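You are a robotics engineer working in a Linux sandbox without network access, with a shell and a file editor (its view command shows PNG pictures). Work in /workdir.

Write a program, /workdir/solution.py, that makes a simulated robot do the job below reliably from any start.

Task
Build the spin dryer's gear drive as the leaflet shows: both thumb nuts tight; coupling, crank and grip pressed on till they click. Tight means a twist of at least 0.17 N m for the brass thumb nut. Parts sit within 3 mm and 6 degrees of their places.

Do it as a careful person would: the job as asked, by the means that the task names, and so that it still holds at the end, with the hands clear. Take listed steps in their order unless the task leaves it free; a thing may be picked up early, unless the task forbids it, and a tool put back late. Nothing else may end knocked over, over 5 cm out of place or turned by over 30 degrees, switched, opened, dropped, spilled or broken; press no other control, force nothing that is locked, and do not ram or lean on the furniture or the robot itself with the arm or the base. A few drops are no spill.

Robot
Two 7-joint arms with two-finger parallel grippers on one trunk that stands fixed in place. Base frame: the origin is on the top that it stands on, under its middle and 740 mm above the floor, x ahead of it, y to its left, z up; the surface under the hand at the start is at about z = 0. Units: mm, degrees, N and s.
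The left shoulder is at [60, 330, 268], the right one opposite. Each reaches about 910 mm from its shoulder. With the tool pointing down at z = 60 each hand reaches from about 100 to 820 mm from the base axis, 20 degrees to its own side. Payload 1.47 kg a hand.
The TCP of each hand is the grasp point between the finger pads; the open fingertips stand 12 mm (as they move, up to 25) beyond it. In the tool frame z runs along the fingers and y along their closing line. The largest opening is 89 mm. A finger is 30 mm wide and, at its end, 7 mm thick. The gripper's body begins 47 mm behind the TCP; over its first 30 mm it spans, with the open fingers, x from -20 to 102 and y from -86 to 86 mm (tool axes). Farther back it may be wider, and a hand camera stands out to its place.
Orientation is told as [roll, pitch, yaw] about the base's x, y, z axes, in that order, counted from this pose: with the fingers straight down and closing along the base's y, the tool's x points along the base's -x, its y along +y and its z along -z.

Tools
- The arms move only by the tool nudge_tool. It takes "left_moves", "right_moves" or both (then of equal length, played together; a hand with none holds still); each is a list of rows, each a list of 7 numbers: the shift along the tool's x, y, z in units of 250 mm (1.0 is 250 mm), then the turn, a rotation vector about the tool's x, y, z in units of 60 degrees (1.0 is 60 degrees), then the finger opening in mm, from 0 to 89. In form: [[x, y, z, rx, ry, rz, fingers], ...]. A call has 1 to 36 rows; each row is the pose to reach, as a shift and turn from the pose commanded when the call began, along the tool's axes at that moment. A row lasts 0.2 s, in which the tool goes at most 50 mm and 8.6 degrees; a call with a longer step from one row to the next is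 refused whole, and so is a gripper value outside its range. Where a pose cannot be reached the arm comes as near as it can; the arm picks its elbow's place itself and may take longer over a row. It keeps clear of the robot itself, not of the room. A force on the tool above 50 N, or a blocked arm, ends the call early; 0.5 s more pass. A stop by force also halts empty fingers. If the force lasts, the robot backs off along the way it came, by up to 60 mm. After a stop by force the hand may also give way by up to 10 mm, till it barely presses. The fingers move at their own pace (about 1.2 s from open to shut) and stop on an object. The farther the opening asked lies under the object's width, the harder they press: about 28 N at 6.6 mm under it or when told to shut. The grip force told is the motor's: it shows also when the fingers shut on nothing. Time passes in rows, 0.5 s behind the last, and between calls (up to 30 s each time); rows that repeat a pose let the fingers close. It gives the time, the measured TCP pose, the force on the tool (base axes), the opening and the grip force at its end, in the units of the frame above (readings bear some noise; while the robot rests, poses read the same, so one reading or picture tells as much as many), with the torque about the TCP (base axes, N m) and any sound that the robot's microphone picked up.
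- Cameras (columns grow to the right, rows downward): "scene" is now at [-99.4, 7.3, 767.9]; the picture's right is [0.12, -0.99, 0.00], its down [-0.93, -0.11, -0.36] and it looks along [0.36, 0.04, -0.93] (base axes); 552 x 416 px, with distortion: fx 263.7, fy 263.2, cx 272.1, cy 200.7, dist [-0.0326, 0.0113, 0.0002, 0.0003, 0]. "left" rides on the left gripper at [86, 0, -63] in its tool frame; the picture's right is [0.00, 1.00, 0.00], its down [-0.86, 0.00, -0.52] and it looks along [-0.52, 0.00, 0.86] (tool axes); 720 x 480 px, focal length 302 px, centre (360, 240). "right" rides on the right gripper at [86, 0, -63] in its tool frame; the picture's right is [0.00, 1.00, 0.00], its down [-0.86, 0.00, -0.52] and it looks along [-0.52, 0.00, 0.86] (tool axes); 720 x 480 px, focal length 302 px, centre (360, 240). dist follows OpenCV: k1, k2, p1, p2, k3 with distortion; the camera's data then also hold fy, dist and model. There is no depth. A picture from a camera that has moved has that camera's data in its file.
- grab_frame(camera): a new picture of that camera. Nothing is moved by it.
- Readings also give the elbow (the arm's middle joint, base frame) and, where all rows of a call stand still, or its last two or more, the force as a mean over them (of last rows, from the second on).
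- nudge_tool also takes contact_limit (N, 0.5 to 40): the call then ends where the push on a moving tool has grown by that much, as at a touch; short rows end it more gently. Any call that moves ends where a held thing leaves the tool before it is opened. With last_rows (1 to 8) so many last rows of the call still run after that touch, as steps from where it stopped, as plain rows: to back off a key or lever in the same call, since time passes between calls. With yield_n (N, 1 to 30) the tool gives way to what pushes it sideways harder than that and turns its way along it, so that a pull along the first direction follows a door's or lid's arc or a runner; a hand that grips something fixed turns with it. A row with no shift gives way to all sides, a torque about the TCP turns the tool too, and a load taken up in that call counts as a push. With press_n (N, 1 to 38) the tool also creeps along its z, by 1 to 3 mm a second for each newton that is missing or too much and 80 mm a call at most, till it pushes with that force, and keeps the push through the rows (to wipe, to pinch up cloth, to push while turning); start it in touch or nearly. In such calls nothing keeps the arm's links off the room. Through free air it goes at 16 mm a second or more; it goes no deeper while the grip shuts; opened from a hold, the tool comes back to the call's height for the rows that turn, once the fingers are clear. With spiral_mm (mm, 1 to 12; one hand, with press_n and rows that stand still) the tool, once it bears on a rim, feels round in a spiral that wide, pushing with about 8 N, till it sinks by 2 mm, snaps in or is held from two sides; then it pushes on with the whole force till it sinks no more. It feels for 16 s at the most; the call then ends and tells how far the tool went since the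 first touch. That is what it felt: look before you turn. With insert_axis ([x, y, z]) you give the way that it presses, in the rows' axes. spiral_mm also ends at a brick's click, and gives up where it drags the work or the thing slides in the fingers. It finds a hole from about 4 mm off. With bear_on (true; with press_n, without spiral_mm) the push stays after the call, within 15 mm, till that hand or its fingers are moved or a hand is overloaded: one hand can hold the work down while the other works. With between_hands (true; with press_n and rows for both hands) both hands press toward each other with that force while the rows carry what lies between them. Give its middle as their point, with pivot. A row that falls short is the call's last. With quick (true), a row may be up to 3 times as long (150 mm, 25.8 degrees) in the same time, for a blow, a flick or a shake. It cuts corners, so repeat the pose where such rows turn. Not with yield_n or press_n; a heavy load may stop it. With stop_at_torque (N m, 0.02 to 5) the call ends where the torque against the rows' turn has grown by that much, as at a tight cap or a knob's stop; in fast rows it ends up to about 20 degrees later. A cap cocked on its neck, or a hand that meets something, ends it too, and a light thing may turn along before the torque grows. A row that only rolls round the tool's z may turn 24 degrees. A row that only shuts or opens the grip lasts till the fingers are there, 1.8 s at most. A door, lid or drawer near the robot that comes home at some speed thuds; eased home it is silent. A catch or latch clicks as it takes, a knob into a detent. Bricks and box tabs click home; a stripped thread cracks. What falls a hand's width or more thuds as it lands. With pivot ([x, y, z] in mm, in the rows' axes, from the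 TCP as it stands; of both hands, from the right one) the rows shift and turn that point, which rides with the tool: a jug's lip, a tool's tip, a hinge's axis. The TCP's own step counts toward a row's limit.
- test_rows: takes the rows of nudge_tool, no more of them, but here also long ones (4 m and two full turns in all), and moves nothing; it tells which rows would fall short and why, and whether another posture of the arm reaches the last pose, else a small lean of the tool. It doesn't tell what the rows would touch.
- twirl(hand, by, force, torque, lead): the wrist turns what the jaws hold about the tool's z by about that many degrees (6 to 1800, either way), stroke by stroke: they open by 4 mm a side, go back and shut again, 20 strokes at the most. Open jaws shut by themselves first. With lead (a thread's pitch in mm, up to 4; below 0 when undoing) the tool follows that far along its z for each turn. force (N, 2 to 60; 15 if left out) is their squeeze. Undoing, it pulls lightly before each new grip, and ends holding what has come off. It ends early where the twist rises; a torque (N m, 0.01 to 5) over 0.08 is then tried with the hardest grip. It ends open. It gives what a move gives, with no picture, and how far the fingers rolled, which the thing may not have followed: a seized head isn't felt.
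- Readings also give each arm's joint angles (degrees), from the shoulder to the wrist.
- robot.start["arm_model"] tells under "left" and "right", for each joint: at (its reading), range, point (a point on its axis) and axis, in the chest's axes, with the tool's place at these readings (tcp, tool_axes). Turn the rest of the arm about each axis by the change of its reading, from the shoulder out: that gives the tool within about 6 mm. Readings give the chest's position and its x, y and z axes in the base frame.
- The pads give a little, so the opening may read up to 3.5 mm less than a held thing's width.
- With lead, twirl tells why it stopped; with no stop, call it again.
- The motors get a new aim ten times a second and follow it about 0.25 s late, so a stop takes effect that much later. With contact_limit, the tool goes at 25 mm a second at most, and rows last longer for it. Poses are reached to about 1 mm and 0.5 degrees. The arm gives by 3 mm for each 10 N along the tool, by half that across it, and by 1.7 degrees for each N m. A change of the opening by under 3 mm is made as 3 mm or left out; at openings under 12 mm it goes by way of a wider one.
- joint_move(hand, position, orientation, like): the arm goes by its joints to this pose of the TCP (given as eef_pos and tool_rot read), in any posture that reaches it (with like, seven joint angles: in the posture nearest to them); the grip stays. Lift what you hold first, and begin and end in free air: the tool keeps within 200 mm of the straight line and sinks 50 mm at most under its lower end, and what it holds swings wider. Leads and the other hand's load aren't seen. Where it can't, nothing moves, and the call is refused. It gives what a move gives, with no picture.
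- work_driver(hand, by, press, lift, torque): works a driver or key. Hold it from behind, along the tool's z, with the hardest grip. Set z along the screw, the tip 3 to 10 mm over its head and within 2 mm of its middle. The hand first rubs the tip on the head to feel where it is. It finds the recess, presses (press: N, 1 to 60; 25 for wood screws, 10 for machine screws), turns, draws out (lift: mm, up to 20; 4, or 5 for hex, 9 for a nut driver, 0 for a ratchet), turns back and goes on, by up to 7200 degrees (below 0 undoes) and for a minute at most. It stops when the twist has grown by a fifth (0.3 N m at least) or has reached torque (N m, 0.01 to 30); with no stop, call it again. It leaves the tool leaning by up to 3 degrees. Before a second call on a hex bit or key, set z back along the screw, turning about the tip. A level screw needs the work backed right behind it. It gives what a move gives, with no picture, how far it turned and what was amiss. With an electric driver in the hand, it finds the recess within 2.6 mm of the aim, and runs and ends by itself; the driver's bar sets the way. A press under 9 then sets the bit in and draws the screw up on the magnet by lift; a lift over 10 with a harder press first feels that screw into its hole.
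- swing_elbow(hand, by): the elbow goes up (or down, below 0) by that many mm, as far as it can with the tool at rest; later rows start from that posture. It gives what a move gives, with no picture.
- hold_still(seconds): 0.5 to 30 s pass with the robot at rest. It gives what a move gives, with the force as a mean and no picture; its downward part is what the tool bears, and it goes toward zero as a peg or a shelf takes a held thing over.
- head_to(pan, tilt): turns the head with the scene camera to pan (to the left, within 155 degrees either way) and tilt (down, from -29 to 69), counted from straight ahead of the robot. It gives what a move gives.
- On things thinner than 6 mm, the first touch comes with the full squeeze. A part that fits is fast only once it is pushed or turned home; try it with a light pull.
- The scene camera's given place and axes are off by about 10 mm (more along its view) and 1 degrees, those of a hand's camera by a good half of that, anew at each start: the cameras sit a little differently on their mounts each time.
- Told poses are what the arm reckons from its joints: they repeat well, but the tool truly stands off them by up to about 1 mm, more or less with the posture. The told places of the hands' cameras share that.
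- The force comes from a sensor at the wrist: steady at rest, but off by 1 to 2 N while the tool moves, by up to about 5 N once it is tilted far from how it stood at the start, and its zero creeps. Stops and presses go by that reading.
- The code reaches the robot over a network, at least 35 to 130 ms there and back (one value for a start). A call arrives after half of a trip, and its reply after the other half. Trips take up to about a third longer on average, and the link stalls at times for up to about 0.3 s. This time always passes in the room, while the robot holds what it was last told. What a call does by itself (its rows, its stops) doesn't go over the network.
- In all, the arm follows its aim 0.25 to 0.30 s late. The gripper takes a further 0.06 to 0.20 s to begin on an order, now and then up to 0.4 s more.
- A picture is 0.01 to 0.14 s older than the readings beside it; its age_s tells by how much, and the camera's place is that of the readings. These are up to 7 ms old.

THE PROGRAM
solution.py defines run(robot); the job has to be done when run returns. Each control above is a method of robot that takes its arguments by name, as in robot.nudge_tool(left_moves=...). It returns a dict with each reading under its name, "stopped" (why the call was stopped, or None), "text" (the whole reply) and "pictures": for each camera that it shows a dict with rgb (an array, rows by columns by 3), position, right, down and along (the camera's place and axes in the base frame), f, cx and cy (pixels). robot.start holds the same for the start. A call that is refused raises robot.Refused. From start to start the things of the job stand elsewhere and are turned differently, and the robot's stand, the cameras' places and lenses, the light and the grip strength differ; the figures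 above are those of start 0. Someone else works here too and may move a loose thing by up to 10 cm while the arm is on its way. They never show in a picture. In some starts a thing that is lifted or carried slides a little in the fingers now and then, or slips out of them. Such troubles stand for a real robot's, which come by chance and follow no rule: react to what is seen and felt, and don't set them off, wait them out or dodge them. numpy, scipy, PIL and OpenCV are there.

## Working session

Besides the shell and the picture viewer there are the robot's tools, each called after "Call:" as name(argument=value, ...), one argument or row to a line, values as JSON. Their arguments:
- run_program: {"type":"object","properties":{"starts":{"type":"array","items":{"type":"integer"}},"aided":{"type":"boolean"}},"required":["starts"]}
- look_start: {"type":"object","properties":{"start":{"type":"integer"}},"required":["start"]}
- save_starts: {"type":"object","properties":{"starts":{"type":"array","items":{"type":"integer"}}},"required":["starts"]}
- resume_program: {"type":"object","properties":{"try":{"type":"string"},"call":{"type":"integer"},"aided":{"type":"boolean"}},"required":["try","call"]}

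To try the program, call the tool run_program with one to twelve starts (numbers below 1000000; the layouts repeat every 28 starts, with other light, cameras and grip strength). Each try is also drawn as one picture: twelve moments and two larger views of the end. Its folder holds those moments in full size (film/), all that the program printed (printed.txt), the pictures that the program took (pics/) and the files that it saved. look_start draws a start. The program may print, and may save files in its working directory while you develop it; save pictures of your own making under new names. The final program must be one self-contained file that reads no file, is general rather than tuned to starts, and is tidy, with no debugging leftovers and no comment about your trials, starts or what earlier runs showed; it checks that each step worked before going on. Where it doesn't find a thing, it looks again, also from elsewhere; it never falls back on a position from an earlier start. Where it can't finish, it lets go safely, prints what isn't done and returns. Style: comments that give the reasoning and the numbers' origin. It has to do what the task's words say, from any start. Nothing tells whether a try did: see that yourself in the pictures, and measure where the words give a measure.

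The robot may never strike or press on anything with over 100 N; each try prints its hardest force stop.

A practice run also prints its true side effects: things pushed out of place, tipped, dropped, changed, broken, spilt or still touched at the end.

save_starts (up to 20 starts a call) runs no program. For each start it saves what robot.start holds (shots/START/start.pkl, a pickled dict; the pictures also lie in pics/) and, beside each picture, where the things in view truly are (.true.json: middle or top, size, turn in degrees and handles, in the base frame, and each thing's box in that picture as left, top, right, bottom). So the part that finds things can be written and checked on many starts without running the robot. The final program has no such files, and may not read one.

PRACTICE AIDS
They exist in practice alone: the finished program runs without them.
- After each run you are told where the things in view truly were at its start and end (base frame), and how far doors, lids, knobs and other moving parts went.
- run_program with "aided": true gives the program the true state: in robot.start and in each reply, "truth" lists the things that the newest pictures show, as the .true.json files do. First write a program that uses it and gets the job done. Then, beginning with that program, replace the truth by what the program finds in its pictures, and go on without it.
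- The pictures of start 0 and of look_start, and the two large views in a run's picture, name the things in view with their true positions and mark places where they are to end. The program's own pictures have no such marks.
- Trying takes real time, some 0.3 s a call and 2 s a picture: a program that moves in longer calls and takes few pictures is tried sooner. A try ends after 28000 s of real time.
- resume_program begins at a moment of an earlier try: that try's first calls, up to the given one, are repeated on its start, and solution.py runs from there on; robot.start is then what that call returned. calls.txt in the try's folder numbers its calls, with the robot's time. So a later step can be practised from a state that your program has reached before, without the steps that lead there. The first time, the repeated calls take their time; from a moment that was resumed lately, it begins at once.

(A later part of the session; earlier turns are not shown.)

View /workdir/dev/v.png

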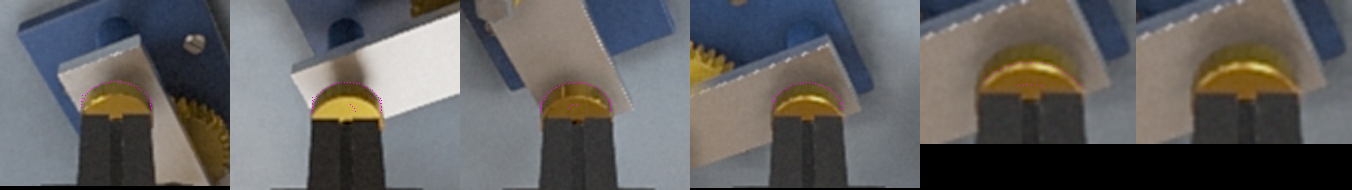

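```bash
cd /workdir && wc -l src/*.py && cat src/g_search.py src/h_handling.py
```

```text
   135 src/a_geometry.py
   142 src/b_things.py
   159 src/c_vision.py
   259 src/d_room.py
   224 src/e_arm.py
   264 src/f_bench.py
   226 src/g_search.py
   316 src/h_handling.py
   419 src/i_fitting.py
     8 src/y_run.py
  2152 total

# ---------------------------------------------------------------------------------------------
# Looking round
# ---------------------------------------------------------------------------------------------

class Lookout(Bench):
    SURE = 0.27  # the least score of a sighting that counts

    def __init__(self, robot):
        super().__init__(robot)
        balls = [arm_balls(side, arm.joints, self.hand(arm)) for side, arm in self.arms.items()]
        self.first_balls = np.vstack([b[0][0] for b in balls]), np.concatenate([b[1] for b in balls])
        self.surveyed = False
        self.range = 130  # how far from its last places a part is expected; it grows while searches fail
        self.mirages = []  # (key, place) of sightings that a close look did not bear out

    def robot_mask(self, view, arm=None):
        """The pixels that the robot takes up in a picture of that arm's camera, or the scene's."""
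        mask = np.uint8(view.cover(view.hiding + STAND))
        for one in self.arms.values():
            middles, radii = arm_balls(one.side, one.joints, self.hand(one))
            depths = (middles[0] - view.eye) @ view.pose[:3, 2]
            for pixel, r, depth in list(zip(view.project(middles[0]), radii, depths))[:WRIST.start if one is arm else None]:
                if depth > 1.2 * r and np.abs(pixel).max() < 3000:
                    cv2.circle(mask, tuple(map(int, pixel)), int(1.1 * r * view.f[0] / depth), 1, -1)
        return mask > 0

    def study(self, arm, picture=None):
        """A hand camera's picture, with the top and the tints worked out."""
        view = arm.look(picture)
        view.blind = self.robot_mask(view, arm)
        self.room.find_top(view)
        view.tints = tints(view)
        return view

    def scan_scene(self, picture=None):
        picture = picture or self.robot.grab_frame(camera="scene")["pictures"]["scene"]
        view = View(picture, told_pose(picture))
        view.blind = self.robot_mask(view)
        self.room.find_top(view)
        self.room.learn(view)
        self.chart()

    def chart(self):
        if not self.surveyed:  # later, slanting views would only blur the outline
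            self.room.outline(self.first_balls)
        self.room.chart(self.things() + STAND)

    def spot(self, view, parts):
        """(score, key, pose) of what a picture shows of these parts, apart from the other things."""
        others = self.things(but=parts)
        if any(p.key == "bridge" for p in parts):
            others = [thing for thing in others if thing[0] is not REST]

        def where(point):
            return self.room.inside(self.room.edges, point) > -10 and norm(point - view.eye) < 680

        return [(score, key, T) for key, odds in {p.key: 0.9 if p.fallen else 0.75 for p in parts}.items()
                for score, T in sightings(view, key, view.blind, where, odds)
                if score > self.SURE and not overlaps(KINDS[key].body, T, others)]

    def assign(self, seen, parts):
        """Give each of these parts its best sighting at a place of its own; return those that have none."""
        taken, left = [], list(parts)
        # The crank's hub by itself looks much like the spacer, so a larger thing counts for more.
        for _, key, T in sorted(seen, key=lambda one: -one[0] * KINDS[one[1]].body.radius ** 0.25):
            alike = [p for p in left if p.key == key]
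            if alike and not overlaps(KINDS[key].body, T, taken):
                part = min(alike, key=lambda p: 0 if p.last_place is None else norm(p.last_place - T[:3, 3]))
                self.settle(part, T)
                taken.append((part.body, T))
                left.remove(part)
        return left

    def settle(self, part, T):
        either_way_up = part.key in ("spacer", "bridge")
        part.pose = part.body.flipped(T, 0) if either_way_up and tilt(T) > 100 else T
        if part.key == "bridge" and part.lay is None and T[2, 3] > 10:
            self.rest = [(REST, shift(z=-T[2, 3]) @ T)]

    def credit(self, key, T):
        """A sighting counts half where one has been wrong before."""
        return 0.5 if any(key == k and norm(T[:3, 3] - at) < 15 for k, at in self.mirages) else 1

    def viewpoints(self):
        """Cells on the top, and tool poses high over them with how well each would show each cell."""
        cells = self.room.cells[::8, ::8].reshape(-1, 3)
        cells, points = cells[self.room.inside(self.room.edges, cells) > -100] + [0, 0, 10], []
        for side, arm in self.arms.items():
            poses = [shift(*SHOULDER[side][:2]) @ turn(z=a) @ shift(reach, 0, z) @ turn(z=yaw) @ TOOL_DOWN
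                     for a in range(-180, 180, 20) for reach in (280, 400, 520, 640) for z in (240, 330)
                     for yaw in range(0, 360, 60)]
            poses = [T for T in poses if self.room.inside(self.room.edges, T[:3, 3]) > 30
                     and self.room.inside(self.room.walls, carry(T, [(0, 0, 0), arm.camera[:3, 3]])).min() > 130]
            for T, q, reached in zip(poses, *postures(side, poses)):
                if reached:
                    x, y, depth = carry(inv(T @ arm.camera), cells).T
                    # The picture spans 1.19 by 0.79 to each side; the fingers fill its lower middle.
                    shown = (abs(x) < 1.05 * depth) & (y > -0.68 * depth) & (y < np.where(abs(x) > 0.75 * depth, 0.6, 0.08) * depth)
                    points.append((arm, T, q, shown * np.clip((640 - norm([x, y, depth], axis=0)) / 200, 0, 1)))
        return cells, points

    def search(self, views=()):
        """Look from one place after another till all missing parts are found."""
        held = [arm.load[0] for arm in self.arms.values() if arm.load]
        missing = [p for p in [self.base] + self.parts if p.pose is None and p not in held]
        cells, points = self.viewpoints()
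        unseen, seen = np.ones(len(cells)), []
        for _ in range(16):
            for part in missing:
                part.pose = None
            for view in views:
                seen += [(score * self.credit(key, T), key, T) for score, key, T in self.spot(view, missing)]
                self.room.learn(view)
            left = self.assign([one for one in seen if one[0] > self.SURE], missing)
            self.chart()
            if not left:
                self.range = 130
                return
            # A moved or fallen part is near its last place; at first the parts lie round the middle.
            likely = sum(1 / (1 + (norm((cells - at)[:, :2], axis=1) / (self.range if p.trail else 450)) ** 3)
                         for p in left for at in p.trail or [self.room.middle])
            likely *= unseen * (self.room.inside(self.room.edges, cells) > 0)
            arm, shown = self.go_to_look(points, cells, likely)
            unseen *= 1 - 0.9 * shown
            views = [self.study(arm)]
        self.range *= 3
        raise Trouble("not found: " + ", ".join(p.kind.name for p in left))

    def scout(self):
        """Look at what is still unseen round the parts and the shoulders, for the arms need room there."""
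        cells, points = self.viewpoints()
        places = [T[:2, 3] for _, T in self.things()] + [at[:2] for at in SHOULDER.values()]
        unseen = np.interp(np.min([norm(cells[:, :2] - at, axis=1) for at in places], axis=0), [200, 400], [1, 0])
        for _ in range(4):
            likely = unseen * (self.room.distance(cells + [0, 0, 220]) < 0)
            if max(point[3] @ likely for point in points) < 8:
                return
            arm, shown = self.go_to_look(points, cells, likely)
            unseen *= 1 - 0.9 * shown
            self.room.learn(self.study(arm))
            self.chart()

    def go_to_look(self, points, cells, likely):
        """Take a free hand to the viewpoint that shows the most of the likely cells."""
        choices = []
        for arm, T, q, shown in sorted(points, key=lambda point: -point[3] @ likely):
            if not arm.load and self.air(arm.side, q, self.hand(arm)).min() > 20:
                eye = (T @ arm.camera)[:3, 3]
                shown = shown * ~np.any([body.hides(eye, cells, 15) for body, _ in STAND], axis=0)
                choices.append((shown @ likely / (1 + np.abs(q - arm.joints)[:6].max() / 300), arm, T, shown))
                if len(choices) == 80:
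                    break
        for _, arm, T, shown in sorted(choices, key=lambda choice: -choice[0]):
            try:
                self.travel(arm, T)
                return arm, shown
            except Trouble:
                continue
        raise Trouble("no hand can get anywhere to look")

    def circle(self, place):
        """Pictures of a place from up to four sides."""
        poses = [shift(*place[:2], z) @ turn(z=yaw) @ shift(-back) @ TOOL_DOWN
                 for yaw in range(0, 360, 30) for z, back in ((170, 50), (240, 20))]
        choices = [(arm, T, q) for side, arm in self.arms.items()
                   for T, q, worth in zip(poses, postures(side, poses)[0], self.rate(side, poses, 50)) if worth > 10]
        views = []
        while choices and len(views) < 4:
            choices.sort(key=lambda choice: distance(choice[2], choice[0].joints) + choice[1][2, 3])
            arm, T, _ = choices.pop(0)
            try:
                self.travel(arm, T)
            except Trouble:
                continue
            views.append(self.study(arm))
            choices = [choice for choice in choices if choice[1][:3, 0] @ T[:3, 0] < 0.3]
        if len(views) < 2:
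            raise Trouble("there is no room to look from several sides")
        return views

    def survey(self):
        self.scan_scene(self.robot.start["pictures"]["scene"])
        views = [self.study(arm, self.robot.start["pictures"][side]) for side, arm in self.arms.items()]
        for view in views:
            self.room.learn(view)
        self.chart()
        for arm in self.arms.values():
            arm.set_fingers(50)  # narrower fingers hide less, and need less room
        try:
            self.search(views)
        except Trouble:  # a missing part is looked for again when its turn comes
            if self.base.pose is None:
                self.search()
        self.scan_scene()
        self.scout()
        self.surveyed = True
        self.find_sectors()
        self.look_at_base()

    def look_at_base(self):
        """Measure the base from close by; only its pins tell its two ends apart."""
        poses = [shift(*self.base.pose[:2, 3], 150) @ turn(z=yaw) @ shift(x=20) @ TOOL_DOWN
                 for yaw in heading(self.base.pose[:, 0]) + np.array([60, 90, 120, 240, 270, 300])]
        choices = [(worth, side, T) for side, arm in self.arms.items()
                   for worth, T in zip(self.rate(side, poses, arm.opening), poses)]
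        for _, side, T in sorted(choices, key=lambda choice: -choice[0])[:6]:
            try:
                self.travel(self.arms[side], T)
            except Trouble:
                continue
            view, others = self.arms[side].look(), self.things([self.base])
            U = view.fit(BASE, self.base.pose, [5, 5, 0, 0, 0, 3], others=others, reach=15)
            ends = [view.fit(FITTINGS, U @ turn(z=a), [1, 1, 0, 0, 0, 1], others=others) for a in (0, 180)]
            pins = [view.match(PINS, U, others) for U in ends]
            if max(pins) > min(pins) + 0.1:
                self.base.pose = ends[np.argmax(pins)]
                return
        raise Trouble("the base can't be made out")


def overlaps(body, T, things):
    """Whether a body stands where one of these things is."""
    middles = carry(T, [v.mean(0) for v in body.lumps])
    return any(other.distance(carry(inv(U), middles)).min() < 3
               or body.distance(carry(inv(T) @ U, [v.mean(0) for v in other.lumps])).min() < 3 for other, U in things)

# ---------------------------------------------------------------------------------------------
# Taking parts up and setting them down
# ---------------------------------------------------------------------------------------------

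def rest_for(kind, G):
    """How a part held at G is let go: upright, or so that it tips upright, or else on its side with the hand on top."""
    back, lean = -G[:3, 2], 180 - tilt(G)
    if lean < 72:  # beyond that the wrist would meet the top
        return np.eye(4)
    if lean < 72 + kind.rights:
        T = turn(z=heading(back)) @ turn(y=-min(lean - 55, kind.rights)) @ turn(z=-heading(back))
        return shift(z=-carry(T, kind.body.points)[:, 2].min()) @ T
    sides = [T for T in kind.rests if 10 < tilt(T) < 170]
    if kind.round:
        return sides[0] @ turn(z=90 - heading(back))
    return max(sides, key=lambda T: T[2, :3] @ back)


def finger_corners(width):
    """The middles of the fingers' corners, which are rounded by 4 mm."""
    return box((-12, 12), (-width / 2 - 7, width / 2 + 7), fingertip(width) - np.array([4, 50]))


def hovering(rest, G, width):
    """That pose, raised as far as the fingers at G need to stay off the top."""
    return shift(z=max(0, 5.5 - carry(rest @ G, finger_corners(width))[:, 2].min())) @ rest


def grasps(part, lay, width, low, top, at=0.0, leans=(0, -25, 25, -45, 45)):
    """For a hold on a part that lies so: its width, the tool poses in the part's frame, and their drawbacks."""
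    round, holds, drawbacks = part.kind.round or at == CRANK_ARM, [], []
    if tilt(lay) < 10:
        ways = itertools.product(range(0, 360, 15 if round else 180), leans)
    else:  # the fingers are to close about level
        sides = (0, 180) if abs(lay[2, 1]) < 0.75 else ()
        if round:
            sides = range(0, 360, 30) if tilt(lay) > 170 else heading(lay[2]) + np.array([0, 180])
        ways = [(side, heading((lay @ turn(z=side))[2, [2, 0]]) + lean)
                for side in sides for lean in range(-70, 71, 7)]
    tip, bulk = fingertip(width), hand_balls(width + 16)
    bulk = bulk[bulk[:, 3] > 15]
    slides = box(np.arange(-20, 21), [0], np.arange(-10, 30, 0.5) - tip)
    corners = slides[:, None] + finger_corners(width)
    axis = np.linspace([at, 0, low], [at, 0, top], 40)
    # A part much shorter than a finger is wide can only be turned over if it is let go a little above the top.
    stubby = part.kind.round and top < 15 and tilt(lay) > 10
    for side, lean in ways:
        F = shift(at, 0, (low + top) / 2) @ turn(z=side) @ turn(y=lean) @ TOOL_DOWN
        rest = rest_for(part.kind, F)
        # Slide the fingers in their plane till the pads cover the most of the hold's length.
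        own, lying, resting = (carry(T @ F, corners)[..., 2].min(1) for T in (np.eye(4), lay, rest))
        drop = np.maximum(5.5 - resting, 0)
< truncated lines 292-296 >
...       cover = ((abs(x) < 12) & (z < tip - 2) & (z > tip - 45)).mean(1) * free
        k = np.argmax(cover - 0.005 * abs(slides[:, 0]) - 0.03 * drop)
        off_top = all((carry(T @ F @ shift(*slides[k]), bulk[:, :3])[:, 2] > bulk[:, 3] + 3).all()
                      for T in (lay, shift(z=drop[k]) @ rest))
        # Beside the white gear, the spacer has to be held by the pads' edge.
        for aside in (0, -7, 7) if part.key == "spacer" and lean == 0 else (0,):
            if cover[k] > 0.2 and off_top:
                holds.append(F @ shift(*slides[k]) @ shift(aside))
                still_tilted = min(tilt(rest) / 5, 16) * (tilt(lay) < 170)
                drawbacks.append(6 * (1 - cover[k]) + min(abs(wrap(lean)), 60) / 30 + still_tilted + drop[k] / 3)
    return width, np.reshape(holds, (-1, 4, 4)), np.array(drawbacks)


def endwise_grasps(part, lay):
    """The same with the fingers closing along a lying part's axis; they serve to lay it down elsewhere."""
    x, low, top = CRANK_WEB if part.key == "crank" else (0, 0, part.body.points[:, 2].max())
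    width, holds = top - low, []
    for side, lean in itertools.product((-90, 90), (0, -25, 25)):
        G = shift(x, 0, (low + top) / 2) @ turn(z=heading(lay[2]) + lean) @ turn(y=-90) @ turn(z=side)
        to_top = (carry(lay @ G, finger_corners(width))[:, 2].min() - 5.5) / -(lay @ G)[2, 2]
        holds.append(G @ shift(z=min(to_top, 10 - fingertip(width))))
    return width, np.array(holds), np.array([18, 20, 20] * 2)


def all_grasps(part, cramped):
    """Every family of grasps for a part as it lies; where it is cramped, also with the pads' edges."""
    kind, families = part.kind, []
    spare = kind.spare_holds if cramped or part.fallen or part.key == "crank" else ()
    floor = carry(part.pose, part.body.points)[:, 2].min()  # a fallen part may lie on something flat
    for lay in [part.pose] + [shift(z=-floor) @ part.pose] * bool(part.fallen and floor > 3):
        families += [grasps(part, lay, *hold) for hold in (kind.hold, *spare)]
        if cramped and tilt(lay) < 10:
            families.append(grasps(part, lay, *kind.hold, leans=(-12, 12, -35, 35, -55, 55)))
        if abs(tilt(lay) - 90) < 45 and not kind.pitch % 120:
            families.append(endwise_grasps(part, lay))
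    return [(width, holds @ shift(aside), drawbacks + abs(aside) / 2)
            for width, holds, drawbacks in families if len(holds) for aside in ((0, -7, 7) if cramped else (0,))]


def mouth_agrees(view, T):
    """1 if the grip's end that faces the camera bears its pose out, -1 if not: only its foot has a dark hole."""
    eye, length = carry(inv(T), view.eye), KINDS["grip"].body.points[:, 2].max()
    end = np.clip(eye[2], 0, length)
    if abs(eye[2] - end) < 0.2 * norm(eye):  # neither end faces it
        return 0
    hole, face = (view.colours(view.project(carry(T, [ring(r, end + z) for z in range(-3, 4)]))).mean(2) for r in (2, 6.5))
    # The hole is under a quarter as bright as the face round it.
    return 1 if (np.median(hole, 1) < np.percentile(face, 25, axis=1) / 2).any() == (end == 0) else -1


def true_spin(view, kind, T, others):
    """Turn a toothed part about its axis till its teeth fit the picture."""
    fits = [view.fit(kind.body, T @ turn(z=a), [1, 1, 0, 0, 0, 4], others=others, reach=3)
            for a in np.arange(0, kind.pitch - 1, min(kind.pitch / 3, 12))]
    return max(fits, key=lambda U: view.match(kind.body, U, others))


def true_length(view, T, others):
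    """Slide the bridge along its length, either way round, till its holes fit the picture."""
    U = max((T @ shift(x) @ turn(z=a) for x in range(-100, 101) for a in (0, 180)), key=lambda U: view.support(HOLES, U, others))
    return view.fit(KINDS["bridge"].body, U, [2, 1, 0, 0, 0, 1], others=others, reach=4)


class Handler(Lookout):
    THERE = 0.33  # the least share of its edges by which a part is known again from close by

    def come_over(self, arm, goal):
        self.travel(arm, goal, self.RISE)
        arm.clear_z = arm.pose[2, 3]

    def leave(self, arm):
        """Rise from the work; an empty hand lets go of whatever it is shut on."""
        if arm.clear_z is not None:
            if not arm.load and arm.asked == 0:
                arm.set_fingers(arm.opening + 8)
            arm.line(above(arm.pose, max(arm.clear_z - arm.pose[2, 3], 0)), mm=15)
            arm.clear_z = None
        self.feel_load(arm)

    def feel_load(self, arm):
        if arm.load and arm.opening < 3:
            part, arm.load = arm.load[0], None
            part.lose(arm.pose[:3, 3], fallen=True)
            raise Trouble(f"the {part.kind.name} slipped out of the fingers")

    def doubt(self, part):
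        """Have a part looked for anew."""
        self.mirages.append((part.key, part.pose[:3, 3]))
        part.lose(part.pose[:3, 3])

    def find_again(self, view, part, first):
        """Measure a part anew, at first from above and then from between the fingers; if it isn't there, it is lost."""
        others, middle = self.things([part]), shift(*carry(part.pose, part.body.middle))
        guesses, fits = [part.pose], []
        if part.kind.two_ended and (part.fallen or part.key == "grip"):
            guesses.append(part.body.flipped(part.pose, 1))
        for k, guess in enumerate(guesses):
            T = view.fit(part.body, guess, [3, 3, 0, 0, 0, 4], middle, others, reach=10 if first else 6)
            mouth = mouth_agrees(view, T) if part.key == "grip" else 0
            fits.append((view.match(part.body, T, others) + 0.3 * mouth - 0.04 * k, T))
        T = max(fits, key=lambda one: one[0])[1]
        if part.kind.pitch and tilt(T) < 10:
            T = true_spin(view, part.kind, T, others)
        if part.key == "bridge" and first:
            T = true_length(view, T, others)
        # Between the fingers it lies in their shadow.
        if view.match(HOLES if part.key == "bridge" else part.body, T, others) < self.THERE * (1 if first else 0.65):
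            self.doubt(part)
            raise Trouble(f"the {part.kind.name} is not where it was")
        self.settle(part, T)

    def reach_for(self, arm, part, goal, opening, looks=2):
        """Bring the hand to goal by a part, corrected by a look from above and one from there."""
        arm.set_fingers(opening)
        self.come_over(arm, goal)
        for k in range(looks):
            before = part.pose
            self.find_again(arm.look(), part, first=k == 0)
            spins_freely = part.kind.round and before[2, 2] * part.pose[2, 2] > 0.96
            change = (framed(before, part.pose) if spins_freely else part.pose) @ inv(before)
            if norm(turn_of(change)) > 12 or norm((change @ goal - goal)[:2, 3]) > 15:
                raise Trouble(f"the {part.kind.name} lies otherwise than it seemed")
            goal = change @ goal
            arm.go(goal, mm=5, contact_limit=8)
        return goal

    def take(self, arm, part, G, width, opening):
        goal = self.reach_for(arm, part, part.pose @ G, opening)
        arm.set_fingers(0)
        if not -3.5 < arm.opening - width < 2:  # the pads give a little
            raise Trouble(f"the fingers missed the {part.kind.name}")
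        # Shutting has pushed the part to the middle between the pads.
        T = arm.pose @ shift(y=-(inv(arm.pose) @ goal)[1, 3]) @ inv(arm.pose) @ part.pose
        view = arm.look()
        T = view.fit(part.body, T, [1, 1, 0, 0, 0, 2], shift(*arm.pose[:3, 3]), self.things([part]), reach=4)
        arm.load, part.lay, part.attempts, part.trail = (part, inv(view.tool) @ T), T, 0, []
        part.lose(T[:3, 3])
        self.leave(arm)

    def regard_load(self, arm, view):
        """Measure how the part sits in the fingers, for it may have slid or swung between the pads.

        One picture can't tell a shift along the line of sight, so only a shift by its weight is allowed.
        """
        part, held = arm.load
        pads = framed(turn(z=heading(view.tool[:, 1]) - 90), view.tool @ shift(z=15))

        def fitted(down, swing):
            guess = pads @ shift(z=-down) @ turn(y=swing) @ inv(pads) @ view.tool @ held
            T = view.fit(part.body, guess, [0, 0.2, 2, 0, 5 * bool(swing), 0], pads, reach=4)
            return view.match(part.body, T) - 0.08 * bool(down) - 0.08 * bool(swing), T

        T = max((fitted(down, swing) for down in (0, -6, -3, 3, 6, 9, 12) for swing in (0, -14, -7, -2, 2, 7, 14)),
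                key=lambda one: one[0])[1]
        arm.load = part, inv(view.tool) @ T
        return T

    def spots(self, part, sides):
        """Poses on the top, free all round and in easy reach of these arms."""
        cells = self.room.cells[::6, ::6].reshape(-1, 3) + [0, 0, 8]
        low = np.min([body.distance(carry(inv(T), cells)) for body, T in self.things([part])], axis=0)
        tall = np.min([self.room.distance(cells), 2 * self.room.inside(self.room.edges, cells)]
                      + [body.distance(cells) for body, _ in STAND], axis=0)
        here = part.last_place if part.pose is None else part.pose[:3, 3]
        way = sum(norm((cells - end)[:, :2], axis=1) for end in (here, self.base.pose[:3, 3]))
        worth = np.minimum(low - min(part.body.radius, 40), 50) + np.minimum(tall, 140) / 2 - way / 25
        for at in part.stations[1:]:  # if it has been moved in vain, other places get their turn
            worth -= 25 * (norm(cells - at, axis=1) < 70)
        for side in sides:
            worth -= np.maximum(abs(norm((cells - SHOULDER[side])[:, :2], axis=1) - 470) - 150, 0)
            worth -= 100 * self.cut_off(side, swing_to(side, cells))
        poses = []
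        for _ in range(4):
            best = cells[np.argmax(worth)]
            worth[norm(cells - best, axis=1) < 90] = -np.inf
            poses += [shift(*best[:2]) @ turn(z=a) @ shift(*-part.body.middle[:2]) for a in range(0, 360, 36)]
        return np.array([T for T in poses if gap(part.body, T, self.things([part])) > 10] or poses)

    def next_holds(self, part, rest, side):
        """A width and a few tool poses by which a part that rests so would best be taken next."""
        if tilt(rest) < 10:
            width, holds, _ = grasps(part, rest, *part.kind.hold, leans=[0])
        else:
            families = [grasps(part, rest, *hold) for hold in (part.kind.hold, *part.kind.spare_holds)]
            width, holds, drawbacks = min(families, key=lambda family: family[2].min(initial=99))
            holds = holds[drawbacks < drawbacks.min() + 5]
        return width, holds[::max(1, len(holds) // 5)]

    def set_down(self, arm, fit_side):
        """Set the load down where the arm of fit_side can take it better."""
        part, held = arm.load
        rest, spots = rest_for(part.kind, inv(held)), self.spots(part, {arm.side, fit_side})
        places, lay = spots @ rest, rest if tilt(rest) > 60 else np.eye(4)
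        width, holds = self.next_holds(part, lay, fit_side)
        onward = self.rate(fit_side, [T @ lay @ G for T in spots for G in holds], width + 16).reshape(len(spots), -1).max(1)
        worth = self.rate(arm.side, [hovering(T, inv(held), arm.opening) @ inv(held) for T in places], arm.opening + 16)
        if worth.max() <= 0:
            raise Trouble(f"there is no place for the {part.kind.name}")
        merit = np.minimum(worth, onward.clip(0, 16)) + worth / 10 - norm((places - self.base.pose)[:, :2, 3], axis=1) / 150
        self.put(arm, places[np.argmax(np.where(worth > 0, merit, -np.inf))])

    def put(self, arm, place):
        """Lower the load till it touches. If it then tips, or sat otherwise than thought, it has to be looked for."""
        part = arm.load[0]

        def goal(up=0):
            return shift(z=up) @ hovering(place, inv(arm.load[1]), arm.opening) @ inv(arm.load[1])

        self.come_over(arm, goal())
        for up, speed, force in (20, 5, 6), (6, 4, 6), (-8, 1.5, 3):
            arm.line(goal(up), mm=speed, degrees=4, contact_limit=force)
            self.feel_load(arm)
            if arm.stopped:
                break
            if up == 20:
                self.regard_load(arm, arm.look())
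        part.pose, part.trail, part.stations = place, [], part.stations + [place[:3, 3]]
        if abs((arm.pose - goal())[2, 3]) > 4 or 5 < tilt(place) < 60:
            part.lose(place[:3, 3], fallen=True)
        arm.load = None
        arm.set_fingers(arm.opening + 16)
        self.leave(arm)

    def drag(self, part):
        """Slide a part that no hand can get round out into the open, under the shut fingertips."""
        middles = np.array([(lump.min(0) + lump.max(0)) / 2 for lump in part.body.lumps])
        middle = carry(part.pose, middles[norm(middles - part.body.middle, axis=1).argmin()])
        plumb = middle + box([0], [0], np.arange(60))
        top = plumb[part.body.distance(carry(inv(part.pose), plumb)) < 0][-1]
        bulk, things = carry(part.pose, part.body.filling(150)), self.things([part]) + STAND

        def crowding(way):
            gaps = np.min([body.distance(carry(inv(T), bulk + way)) for body, T in things], axis=0)
            return np.exp(-np.minimum(gaps, self.room.distance(bulk + way) - 20).clip(-10) / np.array([[3], [15]])).mean(1)

        ways = ring(35, 0, n=24)
        if part.kind.round and abs(tilt(part.pose) - 90) < 5:  # across its axis it would roll away
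            ways = ways[abs(ways @ part.pose[:3, 2]) > 31]
        costs = [crowding(way)[1] + sum(crowding(way * share)[0] for share in (0.25, 0.5, 0.75, 1)) for way in ways]
        goals, tips = [], box((-12, 12), (-3.5, 3.5), [fingertip(0) - 4])
        for a, lean, roll in itertools.product(range(0, 360, 20), (0, 20, 35), (0, 90, 180, 270)):
            T = turn(z=a) @ turn(y=lean) @ turn(z=roll) @ TOOL_DOWN
            corners = carry(T, tips)  # a leaning hand presses with its lower edge
            goals.append(shift(*top + [0, 0, 8] - corners[corners[:, 2] < corners[:, 2].min() + 1].mean(0)) @ T)
        choices = [(min(worth, 10) / costs[k] * -T[2, 2], side, T, ways[k]) for k in np.argsort(costs)[:3] for side in self.arms
                   for T, worth in zip(goals, np.minimum(*(self.rate(side, shift(*way) @ shift(z=-4) @ goals, 0, [part])
                                                           for way in (0 * ways[k], ways[k]))))]
        merit, side, goal, way = max(choices, key=lambda choice: choice[0])
        if merit <= 0:
            self.shunned.clear()
            self.doubt(part)
            raise Trouble(f"no hand can get at the {part.kind.name}")
        arm = self.arms[side]
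        self.reach_for(arm, part, shift(z=10) @ goal, 0, looks=1)
        arm.line(shift(z=-20) @ arm.pose, mm=1.5, contact_limit=2)
        # The fingertips hold better on a part than the part does on the top, where it slides at a third of the push.
        arm.play([shift(*way * share) @ arm.pose for share in np.linspace(0, 1, 12)], press_n=3)
        part.lose(middle + way, fallen=True)
        self.leave(arm)
```

```bash
cd /workdir && cat src/i_fitting.py src/y_run.py
```

```text
# ---------------------------------------------------------------------------------------------
# Building the drive
# ---------------------------------------------------------------------------------------------

# For each part, from the stack of measured heights: x and z of its seat on the base (the grip's on
# the crank), how far above that its pin ends, and how far above it a light push may leave it.
SEATS = {
    "pinion": (PIN_X["pinion"], 12, 24, 2.5),
    "white": (PIN_X["white"], 12, 32.5, 2.5),
    "spacer": (PIN_X["yellow"], PLATE_TOP, 30, 2.5),
    "yellow": (PIN_X["yellow"], 23, 17, 2.5),
    "bridge": (0, PILLAR_TOP, 40.5, 2.5),
    "nut": (STUD_X, 52, 11, 8),  # its thread takes 6 mm above the bridge
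    "coupling": (PIN_X["pinion"], 59, 9, 8.5),
    "crank": (PIN_X["yellow"], 74, 11, 6),
    "grip": (CRANK_ARM, 12.5, 25, 15),
}
PRESSED = {"coupling": 16, "crank": 12.2, "grip": 37.9}  # and the height on which to press them
FASTENED = ("nut", *PRESSED)
MESHES = {"white": ("pinion", 0), "yellow": ("white", 0.5)}  # its 12-toothed mate, its own phase


def fit_to_mount(part, G, width, within):
    """Whether the tool at G has a part by its proper hold, and along its axis to within that angle."""
    return tilt(G) > 180 - within and norm(G[:2, 3]) < 16 and width < part.kind.hold[0] + 5


class Fitter(Handler):
    TIGHT = 0.26  # N m: half as much again as the task asks, for the wrist reads to about 0.04

    def part(self, key):
        return next(p for p in self.parts if p.key == key)

    def spin(self, T):
        return heading((inv(self.base.pose) @ T)[:, 0])

    def mark_spin(self, key):
        part = self.part(key)
        return np.angle(part.votes) / (2 * np.pi) * part.kind.mark[1]

    def seat(self, part):
        x, z = SEATS[part.key][:2]
        host = self.part("crank") if part.key == "grip" else self.base
        return host.pose @ shift(-x if part is self.part("nut") else x, 0, z)

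    def spins(self, part):
        """The turns on its seat with which a part goes on."""
        if part.key in MESHES:
            # The mate stands towards +x: where it shows a tooth, this gear has to show a gap.
            mate, phase = MESHES[part.key]
            mate_teeth = (self.mark_spin(mate) - 180) / 30
            return (np.arange(round(360 / part.kind.pitch)) + 0.5 - mate_teeth - phase) * part.kind.pitch
        if part.key == "crank":
            return [180 + self.mark_spin("yellow")]
        return range(0, 360, 15) if part.kind.round else [0]

    def rate_mounting(self, side, part, holds, width, most=36):
        """The worth of mounting a part, for each of these tool poses in its frame and each spin."""
        spins = self.spins(part)
        spins = spins[::max(1, len(spins) // most)]
        goals = [self.seat(part) @ turn(z=a) @ G for G in holds for a in spins]
        return self.rate(side, goals, width + 8, [part]).reshape(len(holds), -1)

    def next_holds(self, part, rest, side):
        width, holds = super().next_holds(part, rest, side)
        if tilt(rest) < 10 and not part.kind.round:  # the hand's turn on it is then its turn over the base
            holds = holds[[self.rate_mounting(side, part, holds, width).argmax()]]
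        return width, holds

    def fit_arm(self, part):
        """The side whose arm can mount a part best, and the worth that is good enough for that."""
        width, holds, _ = grasps(part, shift(z=100), *part.kind.hold)
        holds = [G for G in holds if G[2, 2] < -0.99 and abs(G[1, 0]) < 0.01]
        best = {side: self.rate_mounting(side, part, holds, width, 12).max() for side in self.arms}
        side = max(best, key=best.get)
        if best[side] <= 0:
            raise Trouble(f"no hand can get to the {part.kind.name}'s place")
        return side, min(8, 0.7 * best[side])

    def ways_to_take(self, part, fit_side, enough, cramped):
        """(merit, side, hold, width, opening): best such that it can be mounted as held, else set down better."""
        choices = []
        for (width, holds, drawbacks), side in itertools.product(all_grasps(part, cramped), self.arms):
            opening = width + (7 if cramped else 16)
            worth = self.rate(side, part.pose @ holds, opening, [part])
            far = norm(self.base.pose[:3, 3] - SHOULDER[side]) / 100  # the far arm has to push the other one aside
            plumb = [k for k, G in enumerate(holds)
                     if worth[k] >= enough and fit_to_mount(part, G, width, 5) and tilt(part.pose) < 10]
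            mounting = self.rate_mounting(side, part, holds[plumb], width, 6).max(1) if plumb else []
            choices += [(100 + min(worth[k], m, 14) + (worth[k] + m) / 20 - far, side, holds[k], width, opening)
                        for k, m in zip(plumb, mounting) if m >= enough]
            if any(choice[0] > 50 for choice in choices):
                continue
            places = self.spots(part, {side, fit_side})
            for k in [k for k in np.argsort(drawbacks - worth) if worth[k] > 0][:12]:
                goals = places @ hovering(rest_for(part.kind, holds[k]), holds[k], width) @ holds[k]
                setting = self.rate(side, goals, width + 16, [part]).max()
                if setting > 0:
                    choices.append((min(worth[k], setting, 18) - drawbacks[k] - far / 2, side, holds[k], width, opening))
        return choices

    def pick(self, part, fit_side, enough):
        choices = self.ways_to_take(part, fit_side, enough, cramped=False)
        if not choices:
            self.scout()
            choices = self.ways_to_take(part, fit_side, enough, cramped=True)
        if not choices:
            return self.drag(part)
        whim = 4 * np.clip(len(part.stations) - 2, 0, 3)  # if it has been moved in vain, other grasps get their turn
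        _, side, *grasp = max(choices, key=lambda choice: choice[0] + whim * RANDOM.random())
        self.take(self.arms[side], part, *grasp)

    def free_up(self, part):
        """Take up a part that the growing drive would shut in, to move it into the open."""
        if part.pose is None or norm((part.pose - self.base.pose)[:3, 3]) > 220:
            return
        side = min(SHOULDER, key=lambda side: norm(SHOULDER[side] - self.base.pose[:3, 3]))
        self.planned = [(p.body, self.seat(p) @ turn(z=self.spins(p)[0])) for p in self.parts[:self.parts.index(part)]]
        later = self.ways_to_take(part, side, np.inf, cramped=False)
        self.planned = []
        if not later and self.ways_to_take(part, side, np.inf, cramped=True):
            self.pick(part, side, np.inf)

    def look_for(self, part):
        """Find a lost part. One that fell may lie on anything near, or may have dropped onto its pin."""
        places = [at for at in [*part.trail[::-1], self.base.pose[:3, 3]]
                  if part.fallen and all(norm((at - done)[:2]) > 90 for done in part.circled)]
        if not places:
            part.circled = []
            return self.search([self.study(arm) for arm in self.arms.values()
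                                if part.trail and norm(arm.pose[:3, 3] - part.last_place) < 300])
        part.circled.append(places[0])
        views = self.circle(places[0])
        on_top = [(score * self.credit(key, T), key, T) for view in views for score, key, T in self.spot(view, [part])]
        on_pin = [self.seat(part) @ shift(z=up) @ turn(z=self.spins(part)[0]) for up in (0, SEATS[part.key][3] - 2)]
        found = free_sightings(views, part.key, places[0], self.things(), [T for *_, T in on_top] + on_pin)
        score, T = max(((score * self.credit(part.key, T), T) for score, T in found), key=lambda one: one[0], default=(0, None))
        if score < self.SURE:  # if it has rolled far, only one picture may show it
            self.assign([one for one in on_top if one[0] > self.SURE], [part])
            return
        self.settle(part, T)
        on = inv(self.seat(part)) @ part.pose
        if norm(on[:2, 3]) < 3 and tilt(on) < 8 and on[2, 3] < SEATS[part.key][3] + 2.5:
            self.inspect(views[-1], part)
            part.done = part.key not in FASTENED

    def regard_base(self, view, hiding=()):
        """Measure the base, and with it what is on it, as this arm in this posture sees it."""
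        placed, level = [p for p in self.parts if p.placed], shift(z=-self.base.pose[2, 3])
        fixed = [p for p in placed if p.done and p.key not in ("crank", "grip")]
        # The bridge's bevelled rim shows about a pixel off, so only its holes count.
        riders = [(HOLES, level @ self.seat(p)) if p.key == "bridge" else (p.body, level @ framed(p.pose, self.seat(p)))
                  for p in fixed]
        T = view.fit(FITTINGS, level @ self.base.pose, [1, 1, 0.3, 0, 0, 0.3], riders=riders,
                     others=[*hiding, *[(p.body, p.pose) for p in placed if p not in fixed]])
        for p in placed + [self.base]:
            p.pose = T @ inv(self.base.pose) @ p.pose
        for part in [p for p in placed if p.kind.mark]:
            self.regard_mark(view, part, [*hiding, *self.things([part])])

    def regard_mark(self, view, part, others):
        """Teeth are faint in one picture, so all pictures vote on them, the newer ones more."""
        (mark, pitch), shares = part.kind.mark, np.arange(8) / 8
        fits = [view.match(mark, framed(self.base.pose, part.pose) @ turn(z=s * pitch), others) for s in shares]
        part.votes = 0.7 * part.votes + np.dot(fits, np.exp(2j * np.pi * shares))

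    def regard_crank(self, view, hiding):
        """The crank turns freely and sags on its shaft by 2 or 3 degrees, which moves its pin."""
        crank = self.part("crank")
        others = [*hiding, *self.things([crank, self.part("grip")])]
        seat = framed(turn(z=heading(crank.pose[:, 0])), self.seat(crank))
        fits = [view.fit(crank.body, seat @ turn(z=a) @ turn(y=sag), [0.5, 0, 0, 0, 2, 3], seat, others, reach=4)
                for a in (0, -3, 3, -6, 6) for sag in (1, 3.5)]
        crank.pose = max(fits, key=lambda U: view.match(crank.body, U, others))

    def mount(self, arm, spin):
        part, (_, _, entry, slack) = arm.load[0], SEATS[arm.load[0].key]

        def goal(up=0.0):
            return self.seat(part) @ shift(z=up) @ turn(z=spin) @ inv(arm.load[1])

        part.attempts += 1
        self.come_over(arm, goal())
        stands = [goal(entry + 12)]
        if part.key == "bridge":  # right over its place it would hide the whole base
            stands = [stands[0] @ shift(y=y) for y in (-45, 45)]
        arm.go(stands[np.argmax(self.rate(arm.side, stands, arm.opening))], mm=5, contact_limit=6)
        view = arm.look()
        hiding = [(part.body, self.regard_load(arm, view))]
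        self.regard_base(view, hiding)
        if part.key == "grip":
            self.regard_crank(view, hiding)
        if norm((goal(entry + 12) - arm.pose)[:2, 3]) > 5:
            arm.go(goal(entry + 12), mm=5, contact_limit=6)
        arm.go(goal(entry + 3), mm=2, degrees=4, contact_limit=6)
        arm.clicked = False
        self.insert(arm, goal()[2, 3], slack)
        if part.key == "crank":  # the leaflet has it point over the nut; the gears turn with it
            self.twist(arm, np.linspace(0, wrap(180 - self.spin(arm.pose @ arm.load[1])), 12).clip(-45, 45), repeat=2)
        if part.key in PRESSED:  # above about 22 N a part slides in the fingers
            arm.push(19, arm.pose[2, 3] - goal()[2, 3] + 8)
        self.feel_load(arm)
        part.pose = framed(turn(z=heading((arm.pose @ arm.load[1])[:, 0])), self.seat(part))
        part.placed, part.votes, part.done, arm.load = True, 0j, arm.clicked, None
        arm.set_fingers(arm.opening + 8)
        self.leave(arm)
        if not part.done:
            self.inspect(arm.look(), part)
            part.done = part.key not in FASTENED

    def twist(self, arm, angles, repeat=0, **options):
        """Turn the load about its own axis."""
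        held = arm.load[1]
        arm.play([arm.pose @ held @ turn(z=a) @ inv(held) for a in [*angles] + [angles[-1]] * repeat], **options)

    def insert(self, arm, seat_z, slack):
        """Lower the load onto its pin, feeling for the pin and for the gaps between teeth."""
        part = arm.load[0]
        swing = {"white": 7, "yellow": 6, "bridge": 1, "crank": 14}.get(part.key, 4)  # over half a tooth
        for wide, way in itertools.product((1, 2), ("lower", "spiral", "twist")):
            if way == "lower":
                way_down = self.seat(part)[:3, 2] * (seat_z - 3 - arm.pose[2, 3])
                arm.line(shift(*way_down) @ arm.pose, mm=2, contact_limit=4)
            elif way == "spiral":
                arm.play([arm.pose] * 3, press_n=8, spiral_mm=1 + wide)
            else:
                self.twist(arm, wide * swing * np.sin(np.linspace(0, 2 * np.pi, 25)), press_n=5)
            self.feel_load(arm)
            # The arm gives by 0.3 mm for each newton, which its readings don't show.
            if arm.pose[2, 3] - seat_z < slack or arm.clicked:
                return
        raise Trouble(f"the {part.kind.name} won't go on")

    def inspect(self, view, part):
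        """See that a part is on its pin, and how far above its seat."""
        part.placed = False
        self.regard_base(view, [(part.body, part.pose)])
        if part.key == "grip":
            self.regard_crank(view, [(part.body, part.pose)])
        others, seat, (*_, slack) = self.things([part]), self.seat(part), SEATS[part.key]
        stand = seat @ turn(z=heading((inv(seat) @ part.pose)[:, 0])) @ turn(y=2 * (part.key == "crank"))
        loose = [1, 1, 3, 1, 1, 3] if part.key == "grip" else [0.4, 0.4, 3, 0, 2 * (part.key == "crank"), 3]
        fits = [view.fit(part.body, stand @ shift(z=up), loose, stand, others, reach=reach)
                for up in np.arange(0, slack + 10, 3) for reach in (4, 10)]
        T = max(fits, key=lambda U: view.match(part.body, U, others))
        if view.match(part.body, T, others) < self.THERE:
            part.lose(T[:3, 3], fallen=True)
            raise Trouble(f"the {part.kind.name} is not on its pin")
        part.pose, height = T, T[2, 3] - seat[2, 3]
        if height > slack + 2.5:  # a picture from above tells a height to about that
            raise Trouble(f"the {part.kind.name} sits too high")
        part.placed = True
        if part.kind.mark:
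            self.regard_mark(view, part, others)
        return height

    def find_again(self, view, part, first):
        if part.placed:
            self.inspect(view, part)
        else:
            super().find_again(view, part, first)

    def best_hand(self, part, goals, opening):
        worth = {side: self.rate(side, goals, opening, [part]) for side in self.arms}
        # A hand that is over the part already may as well stay as it is.
        _, side, k = max((w - min(norm(self.arms[side].pose - above(goals[k], self.RISE)), 30) / 10, side, k)
                         for side in worth for k, w in enumerate(worth[side]))
        if worth[side][k] <= 0:
            raise Trouble(f"no hand can get to the {part.kind.name}")
        return self.arms[side], goals[k]

    def press(self, part):
        """Press a part home with the shut fingertips, which lie across one of the coupling's dogs."""
        goals = [part.pose @ turn(z=a) @ shift(z=PRESSED[part.key] + 4 + fingertip(0)) @ TOOL_DOWN
                 for a in range(30, 360, 60)]
        arm, goal = self.best_hand(part, goals, 0)
        self.reach_for(arm, part, goal, 0, looks=1)
        arm.clicked = False
        arm.line(shift(z=-10) @ arm.pose, mm=1.5, contact_limit=4)
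        arm.push(44, SEATS[part.key][3] + 3)  # the robot stops by itself at 50 N
        part.done = arm.clicked
        self.leave(arm)
        if not part.done:
            raise Trouble(f"the {part.kind.name} has not clicked")

    def free_rolls(self, arm, nut, opening):
        """The ends of the longest stroke, of up to 168 degrees, that wrist and room allow."""
        rolls = np.arange(-168, 169, 12)
        Q = arm.joints + np.outer(SENSE[arm.side] * rolls, np.eye(7)[6])
        free = (abs(Q[:, 6]) < 165) & (self.air(arm.side, Q, hand_balls(opening), [nut], close=True).min(1) > 4)
        first = rolls[~free & (rolls < 0)].max(initial=-180) + 12
        last = rolls[~free & (rolls > 0)].min(initial=180) - 12
        stroke = min(last - first, 168)
        if stroke < 36:
            raise Trouble("there is no room to turn the nut")
        first = np.clip(-stroke // 2, first, last - stroke)
        self.make_room(arm, Q[(rolls >= first) & (rolls <= first + stroke)])
        return first, first + stroke

    def screw(self, nut):
        """Run a nut down in quick strokes, then tighten it with the hardest grip."""
        width, low, _ = nut.kind.hold
        goals = [nut.pose @ turn(z=a) @ shift(z=low + fingertip(width)) @ TOOL_DOWN for a in range(0, 360, 15)]
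        arm, goal = self.best_hand(nut, goals, width + 9)
        self.reach_for(arm, nut, goal, width + 9)
        roll, (first, last) = 0, self.free_rolls(arm, nut, width + 13)
        to_go, push = nut.pose[2, 3] - self.seat(nut)[2, 3], 0.6  # mm; the push makes about 2 N

        def grip_anew(back, rise):
            shares = np.linspace(0, 1, int(np.ceil(abs(back) / 24)) + 1).tolist() + [1] * 3
            arm.play([arm.pose @ shift(z=-s * rise) @ turn(z=s * back) for s in shares], [width + 9] * (len(shares) - 1) + [0])
            if arm.stopped or abs(arm.opening - width) > 3:
                raise Trouble(f"the fingers lost the nut: {arm.stopped}")

        for k in range(int(360 * (to_go + 3) / (last - first)) + 1):  # the thread's pitch is 1 mm
            grip_anew(first - roll, push if k else 0)
            start, stroke = arm.pose, last - first
            shares = np.linspace(0, 1, int(np.ceil(stroke / 24)) + 1)[1:].tolist() + [1]
            arm.play([start @ shift(z=s * (stroke / 360 + push)) @ turn(z=s * stroke) for s in shares], stop_at_torque=0.15)
            roll = first + (heading((inv(start) @ arm.pose)[:, 0]) + 6) % 360 - 6
            if arm.stopped:
                break
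        for _ in range(4):
            grip_anew(first - roll, 0)
            start = arm.pose
            twist = arm.tighten(min(last - first, 90), self.TIGHT)
            roll = first + heading((inv(start) @ arm.pose)[:, 0])
            if twist > 0.8 * self.TIGHT:
                break
        else:
            raise Trouble("the nut does not get tight")
        self.leave(arm)
        nut.done = self.inspect(arm.look(), nut) < 3.5
        if not nut.done:
            raise Trouble("the nut binds before it is down")

    def advance(self, part):
        """Do whatever comes next for this part."""
        arm = next((arm for arm in self.arms.values() if arm.load), None)
        if part.placed:
            return self.screw(part) if part.key == "nut" else self.press(part)
        if part.pose is None and not arm:
            return self.look_for(part)
        fit_side, enough = self.fit_arm(part)
        if not arm:
            return self.pick(part, fit_side, enough)
        G = inv(arm.load[1])
        worth = self.rate_mounting(arm.side, part, [G], arm.opening)[0]
        # A part that lay aslant may have shifted as the fingers shut: it is stood up and taken anew.
        sits_well = fit_to_mount(part, G, arm.opening, 12) and tilt(part.lay) < 10
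        if sits_well and worth.max() >= 0.6 * enough and part.attempts < 2:
            self.mount(arm, self.spins(part)[np.argmax(worth)])
        else:
            self.set_down(arm, fit_side)

    def aim_crank(self):
        """Turn the crank by its grip till it points over the nut, as in the leaflet."""
        grip, crank = self.part("grip"), self.part("crank")
        width, low, _ = grip.kind.hold
        for _ in range(3):
            goals = [shift(*self.seat(grip)[:3, 3]) @ turn(z=a) @ shift(z=low + 5 + fingertip(width)) @ TOOL_DOWN
                     for a in range(0, 360, 15)]
            arm, goal = self.best_hand(grip, goals, width + 16)
            self.reach_for(arm, grip, goal, width + 16, looks=0)
            view, before = arm.look(), self.seat(grip)
            self.regard_base(view)
            self.regard_crank(view, [(grip.body, before)])
            grip.pose, miss = self.seat(grip), wrap(180 - self.spin(crank.pose))
            if abs(miss) < 3:  # half of what the task allows
                return
            arm.go(shift(*(grip.pose - before)[:3, 3]) @ goal, mm=5, contact_limit=6)
            arm.set_fingers(0)
            shaft = self.seat(crank)
            swing = shaft @ turn(z=miss) @ inv(shaft)
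            arm.line(framed(arm.pose, swing @ arm.pose), mm=2, contact_limit=8)
            crank.pose, grip.pose = swing @ crank.pose, swing @ grip.pose
            self.leave(arm)

    def attempt(self, step, *arguments):
        """Do a step; if it goes wrong, say why, get the hands clear and return the reason."""
        try:
            step(*arguments)
        except (Trouble, self.robot.Refused) as trouble:
            print(trouble)
            if isinstance(trouble, Blocked) and "held thing" not in str(trouble):
                self.shunned.append(self.errand)
            if step != self.leave:
                for arm in self.arms.values():
                    self.attempt(self.leave, arm)
            return str(trouble)

    def build(self):
        if all(self.attempt(self.survey) for _ in range(2)):
            return
        for part in self.parts[1:]:
            self.attempt(self.free_up, part)
            self.let_go()
        for part in self.parts:
            troubles, self.shunned = [], []
            # Give up after 40 steps, or when the same trouble has come six times.
            while not part.done:
                if len(troubles) == 40 or any(troubles.count(one) == 6 for one in troubles if one):
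                    return
                troubles.append(self.attempt(self.advance, part))
        if self.attempt(self.aim_crank):
            self.attempt(self.aim_crank)

    def let_go(self):
        """Leave nothing in the hands: failing a better place, a part is lowered right where it is."""
        for arm in self.arms.values():
            for _ in range(3):
                if arm.load:
                    self.attempt(self.set_down, arm, arm.side)
            if arm.load:
                arm.clear_z, arm.load = arm.pose[2, 3], None
                arm.line(shift(z=-arm.clear_z) @ arm.pose, mm=5, contact_limit=4)
                arm.set_fingers(arm.opening + 16)
                self.attempt(self.leave, arm)


def run(robot):
    fitter = Fitter(robot)
    fitter.build()
    fitter.let_go()
    undone = [part.kind.name for part in fitter.parts if not part.done]
    print("Not done: " + ", ".join(undone) if undone else "The gear drive is built.")
```

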